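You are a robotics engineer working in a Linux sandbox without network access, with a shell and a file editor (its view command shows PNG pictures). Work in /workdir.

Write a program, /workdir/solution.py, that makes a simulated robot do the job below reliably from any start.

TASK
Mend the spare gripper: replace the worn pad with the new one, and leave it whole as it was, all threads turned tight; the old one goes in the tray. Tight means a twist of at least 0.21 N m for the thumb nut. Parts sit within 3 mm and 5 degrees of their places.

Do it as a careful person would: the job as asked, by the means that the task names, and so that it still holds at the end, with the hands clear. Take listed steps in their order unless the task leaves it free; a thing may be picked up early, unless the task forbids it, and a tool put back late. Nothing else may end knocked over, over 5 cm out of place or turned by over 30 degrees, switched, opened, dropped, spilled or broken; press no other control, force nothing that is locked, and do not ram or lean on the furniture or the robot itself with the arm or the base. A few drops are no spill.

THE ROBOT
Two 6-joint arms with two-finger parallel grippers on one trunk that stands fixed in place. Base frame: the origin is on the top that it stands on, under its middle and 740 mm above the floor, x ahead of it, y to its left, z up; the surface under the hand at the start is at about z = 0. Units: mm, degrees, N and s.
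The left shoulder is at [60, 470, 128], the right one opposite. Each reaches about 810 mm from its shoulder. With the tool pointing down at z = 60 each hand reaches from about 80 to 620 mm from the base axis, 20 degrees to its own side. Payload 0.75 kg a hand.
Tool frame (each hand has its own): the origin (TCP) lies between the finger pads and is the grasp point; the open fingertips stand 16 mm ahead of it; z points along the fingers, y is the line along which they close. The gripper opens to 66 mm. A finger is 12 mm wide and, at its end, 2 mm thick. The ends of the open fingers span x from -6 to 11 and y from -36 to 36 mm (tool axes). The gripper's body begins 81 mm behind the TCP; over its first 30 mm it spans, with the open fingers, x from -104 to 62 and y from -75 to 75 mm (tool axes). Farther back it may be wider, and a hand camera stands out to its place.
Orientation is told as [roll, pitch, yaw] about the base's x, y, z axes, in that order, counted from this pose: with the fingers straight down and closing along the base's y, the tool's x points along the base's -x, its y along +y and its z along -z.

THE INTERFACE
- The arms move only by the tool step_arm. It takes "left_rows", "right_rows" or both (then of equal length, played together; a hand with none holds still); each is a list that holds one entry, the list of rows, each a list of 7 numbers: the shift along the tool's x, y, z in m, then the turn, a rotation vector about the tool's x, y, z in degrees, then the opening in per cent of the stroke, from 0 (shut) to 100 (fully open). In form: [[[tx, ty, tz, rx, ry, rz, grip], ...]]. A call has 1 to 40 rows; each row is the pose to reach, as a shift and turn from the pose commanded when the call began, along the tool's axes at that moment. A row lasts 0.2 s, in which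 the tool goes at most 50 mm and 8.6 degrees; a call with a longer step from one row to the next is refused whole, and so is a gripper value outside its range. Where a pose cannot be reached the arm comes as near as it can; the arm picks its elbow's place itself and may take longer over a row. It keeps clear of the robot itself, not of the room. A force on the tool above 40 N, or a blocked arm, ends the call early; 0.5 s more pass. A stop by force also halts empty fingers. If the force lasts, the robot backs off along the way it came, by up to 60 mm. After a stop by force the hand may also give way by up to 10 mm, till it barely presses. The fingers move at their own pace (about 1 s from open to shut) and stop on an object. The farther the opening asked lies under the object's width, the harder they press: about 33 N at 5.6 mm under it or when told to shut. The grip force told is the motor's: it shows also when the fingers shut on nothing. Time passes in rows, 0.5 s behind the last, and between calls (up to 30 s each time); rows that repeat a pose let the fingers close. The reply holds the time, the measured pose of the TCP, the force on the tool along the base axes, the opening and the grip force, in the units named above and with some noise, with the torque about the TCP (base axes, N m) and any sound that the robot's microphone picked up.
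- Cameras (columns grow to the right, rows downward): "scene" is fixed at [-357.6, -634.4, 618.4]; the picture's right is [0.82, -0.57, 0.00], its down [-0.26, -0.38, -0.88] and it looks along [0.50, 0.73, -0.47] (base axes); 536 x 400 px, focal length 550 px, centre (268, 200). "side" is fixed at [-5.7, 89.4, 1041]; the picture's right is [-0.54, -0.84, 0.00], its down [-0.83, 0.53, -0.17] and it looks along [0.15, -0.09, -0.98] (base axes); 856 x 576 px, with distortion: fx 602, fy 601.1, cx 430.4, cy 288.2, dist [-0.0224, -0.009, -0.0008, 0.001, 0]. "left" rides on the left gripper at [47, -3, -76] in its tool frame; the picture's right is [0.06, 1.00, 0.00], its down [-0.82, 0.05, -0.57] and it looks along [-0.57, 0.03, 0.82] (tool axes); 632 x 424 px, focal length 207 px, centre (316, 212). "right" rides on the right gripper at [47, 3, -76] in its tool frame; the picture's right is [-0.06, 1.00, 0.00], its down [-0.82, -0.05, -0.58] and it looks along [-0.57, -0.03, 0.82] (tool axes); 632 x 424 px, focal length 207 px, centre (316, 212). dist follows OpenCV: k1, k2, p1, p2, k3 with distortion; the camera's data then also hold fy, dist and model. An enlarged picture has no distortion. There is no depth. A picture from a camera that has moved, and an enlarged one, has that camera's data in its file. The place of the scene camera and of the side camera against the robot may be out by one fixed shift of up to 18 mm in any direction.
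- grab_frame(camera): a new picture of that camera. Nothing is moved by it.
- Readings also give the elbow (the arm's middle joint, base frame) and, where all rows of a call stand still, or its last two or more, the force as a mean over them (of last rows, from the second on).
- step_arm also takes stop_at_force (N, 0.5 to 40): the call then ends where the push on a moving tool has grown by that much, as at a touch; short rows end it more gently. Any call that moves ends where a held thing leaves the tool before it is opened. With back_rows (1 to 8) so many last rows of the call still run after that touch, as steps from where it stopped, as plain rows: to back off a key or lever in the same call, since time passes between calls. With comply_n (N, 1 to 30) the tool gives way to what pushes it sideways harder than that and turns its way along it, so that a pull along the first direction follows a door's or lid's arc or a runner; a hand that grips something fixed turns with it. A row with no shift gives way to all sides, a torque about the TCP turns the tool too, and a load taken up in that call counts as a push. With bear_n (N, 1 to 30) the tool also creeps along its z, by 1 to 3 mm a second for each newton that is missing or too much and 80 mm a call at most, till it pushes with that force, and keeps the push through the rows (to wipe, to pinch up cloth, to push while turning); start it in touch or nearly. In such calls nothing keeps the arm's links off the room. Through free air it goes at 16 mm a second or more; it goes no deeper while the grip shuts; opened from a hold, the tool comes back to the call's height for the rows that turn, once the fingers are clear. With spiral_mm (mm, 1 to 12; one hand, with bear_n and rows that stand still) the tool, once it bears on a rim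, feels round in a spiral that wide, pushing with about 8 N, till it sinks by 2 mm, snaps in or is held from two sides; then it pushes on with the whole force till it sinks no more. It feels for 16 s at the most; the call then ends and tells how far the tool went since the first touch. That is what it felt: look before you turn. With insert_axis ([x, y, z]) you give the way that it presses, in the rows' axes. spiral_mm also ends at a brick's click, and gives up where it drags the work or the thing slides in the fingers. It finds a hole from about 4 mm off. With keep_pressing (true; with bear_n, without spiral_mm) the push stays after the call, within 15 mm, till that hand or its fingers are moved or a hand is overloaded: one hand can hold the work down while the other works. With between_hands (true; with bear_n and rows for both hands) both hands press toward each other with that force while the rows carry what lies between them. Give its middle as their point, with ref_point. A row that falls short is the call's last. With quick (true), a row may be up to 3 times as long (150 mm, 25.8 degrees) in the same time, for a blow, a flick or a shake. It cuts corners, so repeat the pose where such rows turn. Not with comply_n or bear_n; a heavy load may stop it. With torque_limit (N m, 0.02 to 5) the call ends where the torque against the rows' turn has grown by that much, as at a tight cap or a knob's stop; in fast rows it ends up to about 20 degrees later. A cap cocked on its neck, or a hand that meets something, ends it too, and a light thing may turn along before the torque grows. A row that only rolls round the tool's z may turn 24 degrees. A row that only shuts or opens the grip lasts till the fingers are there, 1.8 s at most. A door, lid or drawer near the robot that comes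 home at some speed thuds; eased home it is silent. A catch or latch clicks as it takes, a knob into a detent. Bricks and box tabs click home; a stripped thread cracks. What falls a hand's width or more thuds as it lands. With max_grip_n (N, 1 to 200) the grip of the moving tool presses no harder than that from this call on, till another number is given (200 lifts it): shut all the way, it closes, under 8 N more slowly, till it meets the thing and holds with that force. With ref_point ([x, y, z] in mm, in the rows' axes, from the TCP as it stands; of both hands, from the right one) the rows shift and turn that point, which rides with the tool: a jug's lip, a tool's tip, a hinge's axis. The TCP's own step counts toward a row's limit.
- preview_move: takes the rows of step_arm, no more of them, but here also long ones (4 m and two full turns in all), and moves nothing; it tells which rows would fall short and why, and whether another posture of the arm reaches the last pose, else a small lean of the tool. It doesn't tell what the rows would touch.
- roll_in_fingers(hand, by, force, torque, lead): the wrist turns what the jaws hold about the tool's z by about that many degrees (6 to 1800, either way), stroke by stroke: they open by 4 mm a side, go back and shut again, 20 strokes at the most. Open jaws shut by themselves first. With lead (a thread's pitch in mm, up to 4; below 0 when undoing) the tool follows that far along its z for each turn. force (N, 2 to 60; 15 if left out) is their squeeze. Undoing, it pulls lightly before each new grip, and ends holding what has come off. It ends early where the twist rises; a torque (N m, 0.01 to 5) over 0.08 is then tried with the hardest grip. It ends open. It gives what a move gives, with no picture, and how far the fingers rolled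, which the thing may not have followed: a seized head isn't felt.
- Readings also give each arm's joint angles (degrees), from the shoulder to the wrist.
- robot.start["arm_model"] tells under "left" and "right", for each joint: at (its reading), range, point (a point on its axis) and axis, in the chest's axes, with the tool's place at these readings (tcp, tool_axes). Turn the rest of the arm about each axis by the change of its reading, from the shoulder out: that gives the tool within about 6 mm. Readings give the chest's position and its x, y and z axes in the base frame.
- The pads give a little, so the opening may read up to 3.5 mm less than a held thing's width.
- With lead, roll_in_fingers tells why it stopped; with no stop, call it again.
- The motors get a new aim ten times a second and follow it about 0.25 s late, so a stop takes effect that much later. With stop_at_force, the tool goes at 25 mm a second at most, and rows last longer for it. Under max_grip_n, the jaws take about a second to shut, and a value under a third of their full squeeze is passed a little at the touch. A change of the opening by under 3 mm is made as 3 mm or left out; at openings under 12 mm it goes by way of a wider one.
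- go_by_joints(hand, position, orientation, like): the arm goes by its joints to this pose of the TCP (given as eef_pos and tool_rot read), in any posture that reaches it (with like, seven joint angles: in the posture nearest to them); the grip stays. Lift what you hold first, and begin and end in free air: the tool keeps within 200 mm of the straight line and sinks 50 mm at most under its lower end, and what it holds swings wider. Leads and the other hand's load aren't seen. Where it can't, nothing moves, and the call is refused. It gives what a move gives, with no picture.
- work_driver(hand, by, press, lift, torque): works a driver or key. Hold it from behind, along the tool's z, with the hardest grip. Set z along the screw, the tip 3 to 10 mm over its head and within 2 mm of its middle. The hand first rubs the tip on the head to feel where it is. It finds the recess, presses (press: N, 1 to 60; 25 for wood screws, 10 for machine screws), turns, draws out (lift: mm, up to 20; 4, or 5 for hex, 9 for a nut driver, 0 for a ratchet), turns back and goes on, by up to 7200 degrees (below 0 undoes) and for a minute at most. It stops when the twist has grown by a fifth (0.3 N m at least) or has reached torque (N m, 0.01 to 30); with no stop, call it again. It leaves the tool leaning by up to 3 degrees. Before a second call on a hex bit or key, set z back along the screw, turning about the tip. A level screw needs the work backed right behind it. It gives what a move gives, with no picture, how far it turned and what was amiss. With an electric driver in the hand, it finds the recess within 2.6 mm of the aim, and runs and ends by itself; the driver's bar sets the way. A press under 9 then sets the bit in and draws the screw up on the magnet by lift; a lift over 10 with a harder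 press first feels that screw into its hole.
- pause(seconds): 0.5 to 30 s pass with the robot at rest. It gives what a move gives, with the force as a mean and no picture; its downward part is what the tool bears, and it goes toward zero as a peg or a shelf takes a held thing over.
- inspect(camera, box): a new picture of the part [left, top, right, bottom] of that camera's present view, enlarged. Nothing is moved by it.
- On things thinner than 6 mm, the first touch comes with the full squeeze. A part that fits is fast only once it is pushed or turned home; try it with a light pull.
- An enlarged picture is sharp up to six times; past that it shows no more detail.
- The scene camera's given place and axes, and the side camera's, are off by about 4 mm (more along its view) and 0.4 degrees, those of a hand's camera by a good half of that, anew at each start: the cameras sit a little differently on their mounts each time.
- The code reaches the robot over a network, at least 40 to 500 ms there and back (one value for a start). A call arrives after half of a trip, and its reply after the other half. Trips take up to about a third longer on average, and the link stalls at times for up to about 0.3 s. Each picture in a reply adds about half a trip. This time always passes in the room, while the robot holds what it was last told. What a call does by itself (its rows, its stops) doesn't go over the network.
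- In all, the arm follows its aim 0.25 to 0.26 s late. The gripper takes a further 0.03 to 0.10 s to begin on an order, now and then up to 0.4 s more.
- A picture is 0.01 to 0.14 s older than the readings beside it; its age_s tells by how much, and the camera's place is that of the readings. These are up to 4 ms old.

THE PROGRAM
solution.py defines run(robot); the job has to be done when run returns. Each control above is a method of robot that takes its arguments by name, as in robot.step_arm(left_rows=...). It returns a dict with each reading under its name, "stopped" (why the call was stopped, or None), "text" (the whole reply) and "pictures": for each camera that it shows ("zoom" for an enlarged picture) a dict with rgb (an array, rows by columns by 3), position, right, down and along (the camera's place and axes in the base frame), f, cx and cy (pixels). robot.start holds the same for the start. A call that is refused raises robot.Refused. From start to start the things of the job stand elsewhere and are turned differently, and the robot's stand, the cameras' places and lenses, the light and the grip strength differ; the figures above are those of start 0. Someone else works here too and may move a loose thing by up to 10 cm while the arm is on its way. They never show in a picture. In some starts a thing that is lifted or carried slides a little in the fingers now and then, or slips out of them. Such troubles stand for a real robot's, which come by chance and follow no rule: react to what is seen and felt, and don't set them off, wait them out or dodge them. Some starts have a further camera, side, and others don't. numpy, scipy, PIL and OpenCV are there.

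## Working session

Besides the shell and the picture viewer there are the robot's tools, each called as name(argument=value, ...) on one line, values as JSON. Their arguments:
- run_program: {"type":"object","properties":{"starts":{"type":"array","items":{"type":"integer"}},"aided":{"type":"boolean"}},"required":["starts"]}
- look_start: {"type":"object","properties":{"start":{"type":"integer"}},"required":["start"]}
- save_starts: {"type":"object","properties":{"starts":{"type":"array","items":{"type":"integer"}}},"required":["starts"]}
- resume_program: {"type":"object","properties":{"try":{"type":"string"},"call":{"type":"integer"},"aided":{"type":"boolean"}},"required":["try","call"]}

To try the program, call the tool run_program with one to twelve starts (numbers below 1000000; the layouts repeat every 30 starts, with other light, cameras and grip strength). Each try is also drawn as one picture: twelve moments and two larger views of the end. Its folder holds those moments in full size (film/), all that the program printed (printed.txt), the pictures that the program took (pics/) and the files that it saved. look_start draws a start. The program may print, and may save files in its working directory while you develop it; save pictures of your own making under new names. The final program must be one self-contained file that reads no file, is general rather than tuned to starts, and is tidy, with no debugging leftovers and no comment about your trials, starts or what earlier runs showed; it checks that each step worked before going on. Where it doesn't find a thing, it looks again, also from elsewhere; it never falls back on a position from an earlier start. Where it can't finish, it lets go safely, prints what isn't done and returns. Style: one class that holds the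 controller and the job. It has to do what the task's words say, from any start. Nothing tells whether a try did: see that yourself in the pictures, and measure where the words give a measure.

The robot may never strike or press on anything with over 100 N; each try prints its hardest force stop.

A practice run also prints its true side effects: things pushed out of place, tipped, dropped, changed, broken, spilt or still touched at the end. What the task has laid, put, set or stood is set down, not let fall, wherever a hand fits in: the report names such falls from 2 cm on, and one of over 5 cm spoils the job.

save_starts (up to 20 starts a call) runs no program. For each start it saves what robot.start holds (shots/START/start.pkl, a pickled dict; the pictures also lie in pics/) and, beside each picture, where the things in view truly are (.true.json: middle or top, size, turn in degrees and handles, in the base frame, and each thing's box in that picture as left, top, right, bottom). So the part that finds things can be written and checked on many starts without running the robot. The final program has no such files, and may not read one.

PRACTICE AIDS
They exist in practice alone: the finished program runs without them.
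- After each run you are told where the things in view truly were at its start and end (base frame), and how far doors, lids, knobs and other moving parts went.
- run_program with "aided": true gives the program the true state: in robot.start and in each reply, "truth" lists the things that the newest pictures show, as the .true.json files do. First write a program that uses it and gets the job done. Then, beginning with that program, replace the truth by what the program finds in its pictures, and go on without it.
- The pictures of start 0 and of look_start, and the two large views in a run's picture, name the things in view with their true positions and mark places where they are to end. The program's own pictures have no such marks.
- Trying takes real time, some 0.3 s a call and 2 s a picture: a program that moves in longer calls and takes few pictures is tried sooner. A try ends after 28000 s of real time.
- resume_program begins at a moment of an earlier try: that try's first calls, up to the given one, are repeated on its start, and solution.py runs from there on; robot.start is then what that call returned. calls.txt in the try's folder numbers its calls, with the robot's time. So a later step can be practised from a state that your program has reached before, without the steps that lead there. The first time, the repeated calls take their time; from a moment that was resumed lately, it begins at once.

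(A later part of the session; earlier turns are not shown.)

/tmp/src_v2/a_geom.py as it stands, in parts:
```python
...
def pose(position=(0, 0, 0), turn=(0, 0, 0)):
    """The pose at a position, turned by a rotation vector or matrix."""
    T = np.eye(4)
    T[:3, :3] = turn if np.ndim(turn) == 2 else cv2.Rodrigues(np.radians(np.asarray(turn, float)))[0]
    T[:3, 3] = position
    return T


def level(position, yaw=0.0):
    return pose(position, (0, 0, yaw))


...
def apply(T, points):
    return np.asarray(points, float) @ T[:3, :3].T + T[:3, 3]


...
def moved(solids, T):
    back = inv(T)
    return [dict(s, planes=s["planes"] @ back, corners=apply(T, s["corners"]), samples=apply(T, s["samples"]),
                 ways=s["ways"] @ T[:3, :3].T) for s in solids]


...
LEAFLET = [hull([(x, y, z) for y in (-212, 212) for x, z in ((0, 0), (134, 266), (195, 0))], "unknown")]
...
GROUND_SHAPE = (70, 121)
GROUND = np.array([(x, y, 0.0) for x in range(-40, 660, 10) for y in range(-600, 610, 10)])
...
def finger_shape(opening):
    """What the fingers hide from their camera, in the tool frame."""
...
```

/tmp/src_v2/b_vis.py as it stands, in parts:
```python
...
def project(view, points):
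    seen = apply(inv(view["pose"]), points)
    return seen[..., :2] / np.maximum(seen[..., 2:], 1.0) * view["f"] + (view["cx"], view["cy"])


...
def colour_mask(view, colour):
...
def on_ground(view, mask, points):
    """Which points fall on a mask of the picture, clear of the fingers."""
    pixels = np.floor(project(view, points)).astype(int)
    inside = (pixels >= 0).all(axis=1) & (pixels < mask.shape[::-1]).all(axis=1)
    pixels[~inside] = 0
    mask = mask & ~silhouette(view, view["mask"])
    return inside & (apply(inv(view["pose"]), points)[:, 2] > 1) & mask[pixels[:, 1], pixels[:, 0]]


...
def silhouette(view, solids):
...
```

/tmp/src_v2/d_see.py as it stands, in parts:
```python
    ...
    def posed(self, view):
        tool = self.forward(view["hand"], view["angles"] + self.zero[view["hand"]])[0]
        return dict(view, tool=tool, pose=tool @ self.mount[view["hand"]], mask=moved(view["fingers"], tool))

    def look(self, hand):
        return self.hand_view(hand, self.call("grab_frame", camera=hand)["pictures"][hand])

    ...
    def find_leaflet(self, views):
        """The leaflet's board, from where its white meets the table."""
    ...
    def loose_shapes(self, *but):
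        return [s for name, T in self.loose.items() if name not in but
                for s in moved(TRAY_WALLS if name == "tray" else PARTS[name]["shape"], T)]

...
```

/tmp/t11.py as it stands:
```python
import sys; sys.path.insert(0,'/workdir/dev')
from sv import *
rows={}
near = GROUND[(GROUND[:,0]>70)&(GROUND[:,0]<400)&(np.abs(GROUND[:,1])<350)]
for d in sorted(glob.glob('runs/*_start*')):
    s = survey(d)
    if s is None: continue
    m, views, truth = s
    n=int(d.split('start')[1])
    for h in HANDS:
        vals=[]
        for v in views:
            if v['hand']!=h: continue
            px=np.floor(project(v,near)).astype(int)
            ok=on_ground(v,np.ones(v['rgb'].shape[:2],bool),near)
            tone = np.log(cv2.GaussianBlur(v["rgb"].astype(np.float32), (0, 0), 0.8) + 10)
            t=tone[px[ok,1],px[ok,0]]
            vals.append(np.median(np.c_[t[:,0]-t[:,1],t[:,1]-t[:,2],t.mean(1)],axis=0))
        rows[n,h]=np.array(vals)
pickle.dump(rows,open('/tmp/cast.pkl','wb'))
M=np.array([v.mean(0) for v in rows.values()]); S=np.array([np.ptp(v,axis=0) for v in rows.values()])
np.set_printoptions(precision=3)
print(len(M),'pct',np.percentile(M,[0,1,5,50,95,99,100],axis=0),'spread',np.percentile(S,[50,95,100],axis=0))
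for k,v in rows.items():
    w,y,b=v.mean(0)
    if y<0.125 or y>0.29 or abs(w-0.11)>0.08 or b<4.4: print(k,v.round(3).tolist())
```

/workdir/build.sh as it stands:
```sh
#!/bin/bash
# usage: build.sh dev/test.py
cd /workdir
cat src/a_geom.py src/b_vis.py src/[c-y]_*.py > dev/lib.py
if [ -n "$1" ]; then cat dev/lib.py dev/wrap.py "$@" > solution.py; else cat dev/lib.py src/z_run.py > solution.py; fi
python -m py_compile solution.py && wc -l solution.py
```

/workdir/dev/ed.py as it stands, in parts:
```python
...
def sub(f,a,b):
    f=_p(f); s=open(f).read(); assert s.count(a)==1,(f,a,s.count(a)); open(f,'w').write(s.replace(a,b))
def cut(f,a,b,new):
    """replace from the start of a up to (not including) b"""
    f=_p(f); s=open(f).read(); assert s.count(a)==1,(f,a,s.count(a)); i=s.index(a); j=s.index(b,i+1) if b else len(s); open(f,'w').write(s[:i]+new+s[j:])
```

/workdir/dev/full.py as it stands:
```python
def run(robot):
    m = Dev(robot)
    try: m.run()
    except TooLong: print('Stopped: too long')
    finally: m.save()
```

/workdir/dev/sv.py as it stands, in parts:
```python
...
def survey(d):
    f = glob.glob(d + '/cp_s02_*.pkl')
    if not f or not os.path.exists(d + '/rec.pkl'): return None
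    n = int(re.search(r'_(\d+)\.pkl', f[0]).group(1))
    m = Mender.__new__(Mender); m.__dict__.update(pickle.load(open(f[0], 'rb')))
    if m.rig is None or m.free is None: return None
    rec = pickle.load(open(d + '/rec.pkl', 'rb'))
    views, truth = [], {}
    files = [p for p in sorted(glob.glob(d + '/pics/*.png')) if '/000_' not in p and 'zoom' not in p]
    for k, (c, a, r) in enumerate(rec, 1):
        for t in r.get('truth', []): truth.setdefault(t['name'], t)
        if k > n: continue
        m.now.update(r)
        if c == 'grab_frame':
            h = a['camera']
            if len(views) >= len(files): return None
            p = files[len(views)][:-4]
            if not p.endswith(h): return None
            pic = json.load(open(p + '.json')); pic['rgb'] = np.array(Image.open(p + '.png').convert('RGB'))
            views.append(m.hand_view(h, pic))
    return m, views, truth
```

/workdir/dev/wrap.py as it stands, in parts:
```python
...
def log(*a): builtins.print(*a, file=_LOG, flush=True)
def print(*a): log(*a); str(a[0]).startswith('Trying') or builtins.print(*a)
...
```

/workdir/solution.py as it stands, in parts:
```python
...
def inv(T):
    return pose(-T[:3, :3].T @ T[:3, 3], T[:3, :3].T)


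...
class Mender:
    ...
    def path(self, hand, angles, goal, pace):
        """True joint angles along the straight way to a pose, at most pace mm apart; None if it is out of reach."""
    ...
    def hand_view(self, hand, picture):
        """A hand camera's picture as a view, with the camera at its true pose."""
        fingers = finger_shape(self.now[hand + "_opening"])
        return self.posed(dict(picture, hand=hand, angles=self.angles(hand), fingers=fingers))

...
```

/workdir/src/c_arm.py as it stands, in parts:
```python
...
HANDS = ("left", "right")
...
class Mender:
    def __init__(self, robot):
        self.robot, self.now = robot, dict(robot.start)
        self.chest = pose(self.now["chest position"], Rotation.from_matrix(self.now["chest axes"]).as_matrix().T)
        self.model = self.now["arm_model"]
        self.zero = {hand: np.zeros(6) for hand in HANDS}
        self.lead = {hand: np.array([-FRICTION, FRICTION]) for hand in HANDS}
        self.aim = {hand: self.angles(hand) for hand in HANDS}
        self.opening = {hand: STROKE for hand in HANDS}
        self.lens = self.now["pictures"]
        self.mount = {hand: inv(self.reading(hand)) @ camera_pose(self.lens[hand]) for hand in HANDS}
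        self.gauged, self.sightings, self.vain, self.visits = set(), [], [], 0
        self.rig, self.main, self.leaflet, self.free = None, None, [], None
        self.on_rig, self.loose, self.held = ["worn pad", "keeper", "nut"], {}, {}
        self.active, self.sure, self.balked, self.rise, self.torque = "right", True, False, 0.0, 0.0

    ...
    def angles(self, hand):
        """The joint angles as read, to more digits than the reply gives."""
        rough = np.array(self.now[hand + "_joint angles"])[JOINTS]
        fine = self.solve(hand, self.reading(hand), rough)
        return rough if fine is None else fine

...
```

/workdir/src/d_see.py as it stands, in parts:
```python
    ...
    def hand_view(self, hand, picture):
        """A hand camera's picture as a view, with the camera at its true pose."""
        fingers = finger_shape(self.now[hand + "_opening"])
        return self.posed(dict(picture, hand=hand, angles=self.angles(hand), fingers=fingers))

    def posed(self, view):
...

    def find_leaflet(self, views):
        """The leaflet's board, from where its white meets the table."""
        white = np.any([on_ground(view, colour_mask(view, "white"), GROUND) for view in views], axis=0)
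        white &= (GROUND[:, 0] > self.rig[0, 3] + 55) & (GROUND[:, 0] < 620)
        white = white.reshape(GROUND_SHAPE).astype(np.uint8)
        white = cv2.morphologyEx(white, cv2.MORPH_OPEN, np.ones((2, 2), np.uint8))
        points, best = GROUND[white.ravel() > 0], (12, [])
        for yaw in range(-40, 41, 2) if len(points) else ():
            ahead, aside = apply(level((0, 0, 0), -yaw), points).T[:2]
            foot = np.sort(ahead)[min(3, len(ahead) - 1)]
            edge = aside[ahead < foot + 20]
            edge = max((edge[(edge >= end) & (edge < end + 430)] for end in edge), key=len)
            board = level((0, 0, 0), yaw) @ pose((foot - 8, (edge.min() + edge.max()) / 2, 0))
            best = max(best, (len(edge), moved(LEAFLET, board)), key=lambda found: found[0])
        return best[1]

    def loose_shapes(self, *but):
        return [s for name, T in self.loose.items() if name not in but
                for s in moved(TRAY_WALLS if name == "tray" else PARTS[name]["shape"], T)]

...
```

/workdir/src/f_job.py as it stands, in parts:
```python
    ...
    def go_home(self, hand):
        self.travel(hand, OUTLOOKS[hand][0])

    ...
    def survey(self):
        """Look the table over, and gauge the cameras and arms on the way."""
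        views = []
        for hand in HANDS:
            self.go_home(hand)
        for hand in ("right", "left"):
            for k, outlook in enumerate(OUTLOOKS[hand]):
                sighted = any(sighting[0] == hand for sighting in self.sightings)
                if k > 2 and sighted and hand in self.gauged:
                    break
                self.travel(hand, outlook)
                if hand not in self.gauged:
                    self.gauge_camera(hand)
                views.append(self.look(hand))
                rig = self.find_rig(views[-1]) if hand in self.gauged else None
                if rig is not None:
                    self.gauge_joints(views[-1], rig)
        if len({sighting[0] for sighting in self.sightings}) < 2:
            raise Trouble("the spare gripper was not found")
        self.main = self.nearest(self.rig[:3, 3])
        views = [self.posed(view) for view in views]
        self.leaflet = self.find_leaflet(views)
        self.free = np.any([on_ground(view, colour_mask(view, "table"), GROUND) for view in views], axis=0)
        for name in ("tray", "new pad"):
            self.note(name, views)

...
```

```bash
cd /workdir; sed -n 1,65p src/b_vis.py; sed -n 99,200p src/b_vis.py
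```

```text
# ---------------------------------------------------------------- pictures
# A view is a picture with its camera's f, cx, cy and pose, and with "mask": what stands in front of the lens.

SHADE = np.eye(3, dtype=np.float32) - 0.2     # weighs a change of hue above one of brightness
PAINT_TONES = np.log(np.array(list(PAINTS.values())) + 10.0) @ SHADE


def camera_pose(picture):
    axes = np.column_stack([picture["right"], picture["down"], picture["along"]])
    return pose(picture["position"], Rotation.from_matrix(axes).as_matrix())


def project(view, points):
    seen = apply(inv(view["pose"]), points)
    return seen[..., :2] / np.maximum(seen[..., 2:], 1.0) * view["f"] + (view["cx"], view["cy"])


def rays(view, pixels):
    """The lines of sight through pixels, scaled to a depth of 1."""
    flat = (np.asarray(pixels, float) - (view["cx"], view["cy"])) / view["f"]
    return np.concatenate([flat, np.ones_like(flat[..., :1])], axis=-1) @ view["pose"][:3, :3].T


def at_level(view, pixel, z):
    """Where the line of sight through a pixel comes down to the height z."""
    eye, way = view["pose"][:3, 3], rays(view, pixel)
    return eye + way * (z - eye[2]) / min(way[2], -1e-3)


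def cast(view, pixels, solids):
    """Depth, paint and index of the first solid behind each pixel."""
    eye, ways = view["pose"][:3, 3], rays(view, pixels)
    depth, paint, index = np.full(len(ways), np.inf), np.full(len(ways), PAINT["unknown"]), np.full(len(ways), -1)
    for i, solid in enumerate(solids):
        normals = solid["planes"][:, :3]
        slope = ways @ normals.T
        reach = -(normals @ eye + solid["planes"][:, 3]) / np.where(slope == 0, 1e-12, slope)
        near = np.where(slope < 0, reach, -np.inf).max(axis=1)
        hit = (near < np.where(slope >= 0, reach, np.inf).min(axis=1)) & (near > 0) & (near < depth)
        depth[hit], paint[hit], index[hit] = near[hit], solid["paint"], i
    return depth, paint, index


def colour_mask(view, colour):
    tone = np.log(cv2.GaussianBlur(view["rgb"].astype(np.float32), (0, 0), 0.8) + 10)
    warm, yellow, bright = tone[..., 0] - tone[..., 1], tone[..., 1] - tone[..., 2], tone.mean(axis=2)
    beige = (abs(warm - 0.11) < 0.12) & (yellow > 0.11) & (yellow < 0.32) & (bright > 4.15)
    if beige.mean() > 0.08:     # the table tells the camera's colour cast and exposure
        warm, yellow, bright = (a - np.median(a[beige]) + b for a, b in ((warm, 0.11), (yellow, 0.19), (bright, 4.75)))
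    glare = (bright > 5.05) & (yellow > 0.25) & (yellow > warm + 0.24)
    return {"blue": (warm < -0.22) & (yellow < -0.17),
            "brass": (warm < 0.44) & (yellow > 1.7 * warm) & ((warm > 0.08) & (yellow > 0.42) | glare),
            "orange": (warm > 0.45) & (yellow > 0.5),
            "red": (warm > 0.5) & (yellow < 0.36),
            "brown": (warm > 0.19) & (warm < 0.5) & (yellow > 0.14) & (yellow < 0.42) & (bright < 4.45),
            "table": (abs(warm - 0.11) < 0.08) & (yellow > 0.12) & (yellow < 0.31) & (bright > 3.9),
            "white": (abs(warm - 0.04) < 0.1) & (abs(yellow + 0.01) < 0.1) & (bright > 4.45)}[colour]


def centroid(mask):
    moments = cv2.moments(mask.astype(np.uint8))
    return np.array([moments["m10"], moments["m01"]]) / moments["m00"] + 0.5


def outline(view, solids, others):
    """The visible outline points of solids: place, normal in the picture, and the step in tone across them."""
    eye, points, ways, owner = view["pose"][:3, 3], [], [], []
    for i, solid in enumerate(solids):
        P, D = solid["samples"], solid["ways"]
        out = np.cross(D, P - eye)
        out *= np.sign(((P - solid["corners"].mean(axis=0)) * out).sum(axis=1, keepdims=True))
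        points.append(P + solid["radii"][:, None] * out / (np.linalg.norm(out, axis=1, keepdims=True) + 1e-9))
        ways.append(D)
        owner.append(np.full(len(P), i))
    points, ways, owner = np.vstack(points), np.vstack(ways), np.concatenate(owner)
    depth, pixels = apply(inv(view["pose"]), points)[:, 2], project(view, points)
    along = project(view, points + ways) - pixels
    length = np.linalg.norm(along, axis=1)
    keep = ((depth > 20) & (length * depth / view["f"] > 0.25) & (pixels > 4).all(axis=1)
            & (pixels < np.subtract(view["rgb"].shape[1::-1], 5)).all(axis=1))
    points, owner, depth, pixels = points[keep], owner[keep], depth[keep], pixels[keep]
    normals = along[keep][:, ::-1] * (-1, 1) / length[keep, None]
    aside = normals * (0.7 * view["f"] / depth)[:, None]
    (d0, paint0, own0), (d1, paint1, own1) = (cast(view, pixels + s * aside, solids + others + view["mask"])
                                              for s in (-1, 1))
    keep = (((own0 == owner) ^ (own1 == owner)) & (paint0 != paint1) & (np.maximum(paint0, paint1) < PAINT["unknown"])
            & (np.where(own0 == owner, d1, d0) > depth - 2.5))
    return points[keep], normals[keep], (PAINT_TONES[paint1] - PAINT_TONES[paint0])[keep]


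def find_edges(view, pixels, normals, steps, reach):
    """How far along its normal each expected step in tone shows in the picture, and how clearly (0 to 1)."""
    offsets = np.arange(-reach - 3, reach + 3.1, 0.5)
    line = pixels[:, None] + normals[:, None] * offsets[:, None] - 0.5
    rgb = view["rgb"].astype(np.float32) + 10
    profile = np.mean([cv2.remap(rgb, (line + w * normals[:, None, ::-1] * (1, -1)).astype(np.float32), None,
                                 cv2.INTER_LINEAR, borderMode=cv2.BORDER_REPLICATE) for w in (-1.2, 0, 1.2)], axis=0)
    weights = (steps / (steps ** 2).sum(axis=1, keepdims=True)) @ SHADE
    rise = 2 * gaussian_filter1d((np.log(profile) * weights[:, None]).sum(axis=2), 2.0, axis=1, order=1)
    score = np.minimum(rise, 0.25) * np.exp(-0.5 * (offsets / (0.9 * reach)) ** 2) + 0.01 * rise
    rows, best = np.arange(len(pixels)), score[:, 6:-6].argmax(axis=1) + 6
    # The logarithm pulls an edge to its dark side, so the place is taken from the plain values.
    weights = weights / profile[rows, best]
    slope = gaussian_filter1d((profile * weights[:, None]).sum(axis=2), 2.0, axis=1, order=1)
    strength = rise[rows, best]
    for _ in range(5):
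        best = best + np.sign(slope[rows, best + 1] - slope[rows, best - 1]).astype(int) * (
            np.maximum(slope[rows, best + 1], slope[rows, best - 1]) > slope[rows, best])
    a, b, c = (slope[rows, best + k] for k in (-1, 0, 1))
    clear = (strength > 0.03) & (b >= a) & (b >= c)
    fine = 0.25 * (a - c) / np.where(clear, a - 2 * b + c - 1e-9, -np.inf)
    return offsets[best] + fine, clear * np.minimum(strength / 0.12, 1)


def fit(views, solids, guess, others, spread, centre, reach, slack=0.0):
    """Fit a shape's pose to its outline in views; returns the pose and the share of the outline that was found.

    The guess is trusted to within spread (shifts and turns about centre, in the shape's axes), the cameras' places
    to within slack, and edges are first looked for reach mm to either side.
    """
    def placed(w, index):
        return pose(w[6:].reshape(-1, 3)[index] if slack else (0, 0, 0)) @ guess @ twist(w[:6], centre)

    def misses(w):
        return np.concatenate([(project(views[index], apply(placed(w, index), points)) * normals).sum(axis=1) - found
                               for index, points, normals, found, *_ in seen])

    centre, spread = np.asarray(centre, float), np.r_[spread, [slack] * 3 * len(views) if slack else []]
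    v, share = np.zeros(len(spread)), 0.0
    for shrink in (1, 0.7, 0.45, 0.28, 0.16, 0.1, 0):
        seen = []
        for index, view in enumerate(views):
            T = placed(v, index)
            points, normals, steps = outline(view, moved(solids, T), others)
            if len(points):
                scale = view["f"] / apply(inv(view["pose"]) @ T, centre)[2]
                pixels, wide = project(view, points), float(np.clip(np.round(reach * shrink * scale), 3, 80))
                offsets, clear = find_edges(view, pixels, normals, steps, wide)
                seen.append((index, apply(inv(T), points), normals, (pixels * normals).sum(axis=1) + offsets, clear,
                             np.full(len(points), wide), np.full(len(points), max(1.5, 0.5 * scale))))
        if sum(len(s[1]) for s in seen) < 20:
            return guess, 0.0
        clear, wide, close = (np.concatenate([s[k] for s in seen]) for k in (4, 5, 6))
        for k in range(5):
            miss = misses(v)
            J = np.stack([(misses(v + 1e-3 * e) - miss) / 1e-3 for e in np.eye(len(v))], axis=1)
            soft = np.maximum(wide / 2.5 * 0.75 ** k, 0.6 * close)
            weight = clear / (1 + (miss / soft) ** 2) ** 2 / (3 * soft) ** 2
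            v = v - np.linalg.solve(J.T @ (J * weight[:, None]) + np.diag(spread ** -2.0),
                                    J.T @ (weight * miss) + v / spread ** 2)
        share = float(np.mean((clear > 0) & (np.abs(misses(v)) < close)))
    return guess @ twist(v[:6], centre), share


def silhouette(view, solids):
    mask = np.zeros(view["rgb"].shape[:2], np.uint8)
    for solid in solids:
        if apply(inv(view["pose"]), solid["corners"])[:, 2].max() < 1:
            continue
        pixels = np.clip(project(view, solid["corners"]) - 0.5, -40000, 40000)
        cv2.fillConvexPoly(mask, cv2.convexHull(np.round(pixels * 8).astype(np.int32)), 1, shift=3)
    return mask > 0


def overlap(a, b):
    return (a & b).sum() / max((a | b).sum(), 1)
```

```bash
cd /workdir/dev; cp -r ../src /tmp/src_v3; PYTHONPATH=. python - <<'E'
from ed import *
sub('b_vis.py','''def outline(view, solids, others):''','''def white_balance(view):
    """The gains that take a camera's colour cast out, from a wide view of the table in front of the robot."""
    near = GROUND[(np.abs(GROUND - (200, 0, 0)) < (140, 380, 1)).all(axis=1)]
    columns, rows = project(view, near[on_ground(view, True, near)]).astype(int).T
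    tone = np.log(view["rgb"][rows, columns] + 10.0)
    return np.exp((0.11, 0, -0.19) - np.median(tone - tone[:, 1:2], axis=0))


def outline(view, solids, others):''')
sub('b_vis.py','''    pixels = np.floor(project(view, points)).astype(int)
    inside = (pixels >= 0).all(axis=1) & (pixels < mask.shape[::-1]).all(axis=1)
    pixels[~inside] = 0
    mask = mask & ~silhouette(view, view["mask"])
''','''    pixels, mask = np.floor(project(view, points)).astype(int), mask & ~silhouette(view, view["mask"])
    inside = (pixels >= 0).all(axis=1) & (pixels < mask.shape[::-1]).all(axis=1)
    pixels[~inside] = 0
''')
sub('d_see.py','''        """A hand camera's picture as a view, with the camera at its true pose."""
        fingers = finger_shape(self.now[hand + "_opening"])
        return self.posed(dict(picture, hand=hand, angles=self.angles(hand), fingers=fingers))
''','''        """A hand camera's picture as a view, in true colours and with the camera at its true pose."""
        rgb = np.float32((picture["rgb"] + 10.0) * self.gain[hand] - 10)
        fingers = finger_shape(self.now[hand + "_opening"])
        return self.posed(dict(picture, rgb=rgb, hand=hand, angles=self.angles(hand), fingers=fingers))
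''')
sub('c_arm.py','''        self.lens = self.now["pictures"]
''','''        self.lens, self.gain = self.now["pictures"], {hand: np.ones(3) for hand in HANDS}
''')
sub('f_job.py','''            self.go_home(hand)
        for hand in ("right", "left"):''','''            self.go_home(hand)
            self.gain[hand] *= white_balance(self.look(hand))
        for hand in ("right", "left"):''')
sub('f_job.py','''        self.leaflet = self.find_leaflet(views)
        self.free = np.any([on_ground(view, colour_mask(view, "table"), GROUND) for view in views], axis=0)
''','''        self.free = np.any([on_ground(view, colour_mask(view, "table"), GROUND) for view in views], axis=0)
        self.leaflet = self.find_leaflet(views)
''')
cut('d_see.py','''    def find_leaflet(self, views):''','''    def loose_shapes(self, *but):''','''    def find_leaflet(self, views):
        """The leaflet's board, from where a white strip as long as its foot has bare table before and beside it."""
        white = np.any([on_ground(view, colour_mask(view, "white"), GROUND) for view in views], axis=0)
        signs = np.where(self.free, -1.0, white & (GROUND[:, 0] > self.rig[0, 3] + 70)).reshape(GROUND_SHAPE)
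        around, best = np.moveaxis(np.mgrid[-300:301:10, -300:301:10, :1], 0, -1)[:, :, 0], (150, [])
        for yaw in range(-30, 31, 2):
            ahead, aside, _ = np.moveaxis(apply(level((0, 0, 0), -yaw), around), -1, 0)
            strip, border = (abs(ahead - 25) < 30) & (abs(aside) < 210), (abs(ahead - 5) < 50) & (abs(aside) < 290)
            scores = cv2.filter2D(signs, -1, 2.0 * strip - border, borderType=cv2.BORDER_CONSTANT).ravel()
            scores[(np.abs(GROUND[:, :2]) > (590, 350)).any(axis=1)] = 0
            board = level(GROUND[scores.argmax()], yaw) @ pose((-12, 0, 0))
            best = max(best, (scores.max(), moved(LEAFLET, board)), key=lambda found: found[0])
        return best[1]

''')
E
cd ..; cat dev/ed.py; grep -n '"rgb"' src/*.py dev/wrap.py; grep -n "^def apply" -A4 src/a_geom.py; ./build.sh dev/full.py
```

```text
def _p(f): return '/workdir/' + (f if '.' in f else 'src/%s.py' % f)
def sub(f,a,b):
    f=_p(f); s=open(f).read(); assert s.count(a)==1,(f,a,s.count(a)); open(f,'w').write(s.replace(a,b))
def cut(f,a,b,new):
    """replace from the start of a up to (not including) b"""
    f=_p(f); s=open(f).read(); assert s.count(a)==1,(f,a,s.count(a)); i=s.index(a); j=s.index(b,i+1) if b else len(s); open(f,'w').write(s[:i]+new+s[j:])
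src/b_vis.py:46:    tone = np.log(cv2.GaussianBlur(view["rgb"].astype(np.float32), (0, 0), 0.8) + 10)
src/b_vis.py:114:            & (pixels < np.subtract(view["rgb"].shape[1::-1], 5)).all(axis=1))
src/b_vis.py:129:    rgb = view["rgb"].astype(np.float32) + 10
src/b_vis.py:190:    mask = np.zeros(view["rgb"].shape[:2], np.uint8)
src/b_vis.py:209:    view = dict(view, rgb=view["rgb"][window], cx=view["cx"] - window[1].start, cy=view["cy"] - window[0].start)
src/b_vis.py:231:    tone = map_coordinates(cv2.GaussianBlur(np.log(view["rgb"].mean(axis=2) + 10), (0, 0), 1.2), pixels, order=1)
src/d_see.py:20:        pixels, size = project(view, corners), np.array(view["rgb"].shape[1::-1])
src/e_plan.py:70:                inside = (pixels > 25).all() and (pixels < np.subtract(view["rgb"].shape[1::-1], 25)).all()
36:def apply(T, points):
37-    return np.asarray(points, float) @ T[:3, :3].T + T[:3, 3]
38-
39-
40-def rotvec(R):
1982 solution.pyTraceback (most recent call last):
  File "<stdin>", line 2, in <module>
  File "/workdir/dev/ed.py", line 3, in sub
    f=_p(f); s=open(f).read(); assert s.count(a)==1,(f,a,s.count(a)); open(f,'w').write(s.replace(a,b))
               ~~~~^^^
FileNotFoundError: [Errno 2] No such file or directory: '/workdir/b_vis.py'
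```

```bash
cd /workdir/dev; PYTHONPATH=. python - <<'E'
from ed import *
sub('b_vis','''def outline(view, solids, others):''','''def white_balance(view):
    """The gains that take a camera's colour cast out, from a wide view of the table in front of the robot."""
    near = GROUND[(np.abs(GROUND - (200, 0, 0)) < (140, 380, 1)).all(axis=1)]
    columns, rows = project(view, near[on_ground(view, True, near)]).astype(int).T
    tone = np.log(view["rgb"][rows, columns] + 10)
    return np.exp((0.11, 0, -0.19) - np.median(tone - tone[:, 1:2], axis=0))


def outline(view, solids, others):''')
sub('b_vis','''    pixels = np.floor(project(view, points)).astype(int)
    inside = (pixels >= 0).all(axis=1) & (pixels < mask.shape[::-1]).all(axis=1)
    pixels[~inside] = 0
    mask = mask & ~silhouette(view, view["mask"])
''','''    pixels, mask = np.floor(project(view, points)).astype(int), mask & ~silhouette(view, view["mask"])
    inside = (pixels >= 0).all(axis=1) & (pixels < mask.shape[::-1]).all(axis=1)
    pixels[~inside] = 0
''')
sub('b_vis','cv2.GaussianBlur(view["rgb"].astype(np.float32), (0, 0), 0.8)','cv2.GaussianBlur(view["rgb"], (0, 0), 0.8)')
sub('b_vis','rgb = view["rgb"].astype(np.float32) + 10','rgb = view["rgb"] + 10')
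sub('d_see','''        """A hand camera's picture as a view, with the camera at its true pose."""
        fingers = finger_shape(self.now[hand + "_opening"])
        return self.posed(dict(picture, hand=hand, angles=self.angles(hand), fingers=fingers))
''','''        """A hand camera's picture as a view, in true colours and with the camera at its true pose."""
        rgb = np.float32((picture["rgb"] + 10.0) * self.gain[hand] - 10)
        fingers = finger_shape(self.now[hand + "_opening"])
        return self.posed(dict(picture, rgb=rgb, hand=hand, angles=self.angles(hand), fingers=fingers))
''')
sub('c_arm','''        self.lens = self.now["pictures"]
''','''        self.lens, self.gain = self.now["pictures"], {hand: np.ones(3) for hand in HANDS}
''')
sub('f_job','''            self.go_home(hand)
        for hand in ("right", "left"):''','''            self.go_home(hand)
            self.gain[hand] *= white_balance(self.look(hand))
        for hand in ("right", "left"):''')
sub('f_job','''        self.leaflet = self.find_leaflet(views)
        self.free = np.any([on_ground(view, colour_mask(view, "table"), GROUND) for view in views], axis=0)
''','''        self.free = np.any([on_ground(view, colour_mask(view, "table"), GROUND) for view in views], axis=0)
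        self.leaflet = self.find_leaflet(views)
''')
cut('d_see','''    def find_leaflet(self, views):''','''    def loose_shapes(self, *but):''','''    def find_leaflet(self, views):
        """The leaflet's board, from where a white strip as long as its foot has bare table before and beside it."""
        white = np.any([on_ground(view, colour_mask(view, "white"), GROUND) for view in views], axis=0)
        signs = np.where(self.free, -1.0, white & (GROUND[:, 0] > self.rig[0, 3] + 70)).reshape(GROUND_SHAPE)
        around, best = np.moveaxis(np.mgrid[-300:301:10, -300:301:10, :1], 0, -1)[:, :, 0], (150, [])
        for yaw in range(-30, 31, 2):
            ahead, aside, _ = np.moveaxis(apply(level((0, 0, 0), -yaw), around), -1, 0)
            strip, border = (abs(ahead - 25) < 30) & (abs(aside) < 210), (abs(ahead - 5) < 50) & (abs(aside) < 290)
            scores = cv2.filter2D(signs, -1, 2.0 * strip - border, borderType=cv2.BORDER_CONSTANT).ravel()
            scores[(np.abs(GROUND[:, :2]) > (590, 350)).any(axis=1)] = 0
            board = level(GROUND[scores.argmax()], yaw) @ pose((-12, 0, 0))
            best = max(best, (scores.max(), moved(LEAFLET, board)), key=lambda found: found[0])
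        return best[1]

''')
E
cd ..; grep -n "rgb" dev/wrap.py; ./build.sh dev/full.py
python - <<'E'
s=open('/workdir/dev/sv.py').read()
s=s.replace("""            views.append(m.hand_view(h, pic))""","""            if h not in done:
                done.add(h); m.gain[h] = white_balance(m.hand_view(h, pic))
            views.append(m.hand_view(h, pic))""").replace("    views, truth = [], {}\n","    views, truth = [], {}\n    m.gain, done = {h: np.ones(3) for h in HANDS}, set()\n")
open('/workdir/dev/sv.py','w').write(s)
E
cat > /tmp/t9.py <<'E'
import sys; sys.path.insert(0,'/workdir/dev')
from sv import *
import solution
E=[]
for d in sorted(glob.glob('runs/*_start*')):
    s = survey(d)
    if s is None or 'leaflet' not in s[2]: continue
    m, views, truth = s
    m.free = np.any([on_ground(view, colour_mask(view, "table"), GROUND) for view in views], axis=0)
    L = m.find_leaflet(views)
    if not L: print(d,'NONE'); continue
    c=L[0]['corners']; a,b=c[0],c[3]
    t = truth['leaflet']; T = level((*t['centre'][:2], 0), t['yaw'] + 90) @ pose((-96.5, 0, 0))
    a,b=apply(inv(T),a),apply(inv(T),b)
    e=[a[0],b[0],(a[1]+b[1])/2]; E.append(e)
    if not (np.abs(np.add(e,(8,8,0)))<(13,13,15)).all(): print(d,np.array(e))
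E=np.array(E); print(len(E),E.min(0),E.max(0),E.mean(0),E.std(0))
E
python /tmp/t9.py; python /tmp/t11.py
```

```text
132:        im = np.ascontiguousarray(np.clip((v['rgb'][:, :, ::-1] / 255.) ** 0.75 * 280, 0, 255).astype(np.uint8))
1989 solution.py
runs/018_start11 [11.6  4.2 -6.7]
runs/018_start6 [-4.6 10.2  3.3]
runs/018_start7 [ 6.4  6.4 -2.3]
runs/018_start8 [-0.3  7.1 -0. ]
runs/025_start29 [-0.6  6.8  6. ]
runs/026_start36 [-4.6 10.2  3.3]
runs/026_start37 [13.8 -1.  -2.7]
runs/026_start38 [-0.3  7.1 -0. ]
runs/026_start40 [-6.2  8.6  6.5]
runs/026_start41 [11.6  4.2 -6.7]
runs/037_start59 [-0.6  6.8  6. ]
runs/037_start71 [11.6  4.2 -6.7]
runs/040_start101 [11.6  4.2 -6.7]
runs/040_start102 [ 8.3  8.3 -0.7]
runs/040_start109 [-21.7  -6.9  -2.3]
runs/040_start110 [ -5.7  -5.7 -15.6]
runs/042_start119 [-0.6  6.8  6. ]
runs/045_start127 [13.8 -1.  -2.7]
runs/045_start128 [-0.3  7.1 -0. ]
runs/045_start130 [-6.2  8.6  6.5]
runs/045_start131 [11.6  4.2 -6.7]
runs/045_start132 [9.  9.  9.3]
runs/047_start136 [ 9.1 -5.7  8.8]
124 [-21.7 -17.7 -15.6] [13.8 10.2 10.1] [-4.6 -2.5 -0.6] [7.2 6.3 6.2]
206 pct [[0.1   0.186 4.407]
 [0.104 0.188 4.454]
 [0.106 0.189 4.494]
 [0.11  0.193 4.635]
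 [0.114 0.196 4.848]
 [0.115 0.201 4.914]
 [0.116 0.204 4.96 ]] spread [[0.002 0.003 0.136]
 [0.005 0.007 0.259]
 [0.008 0.01  0.346]]
```

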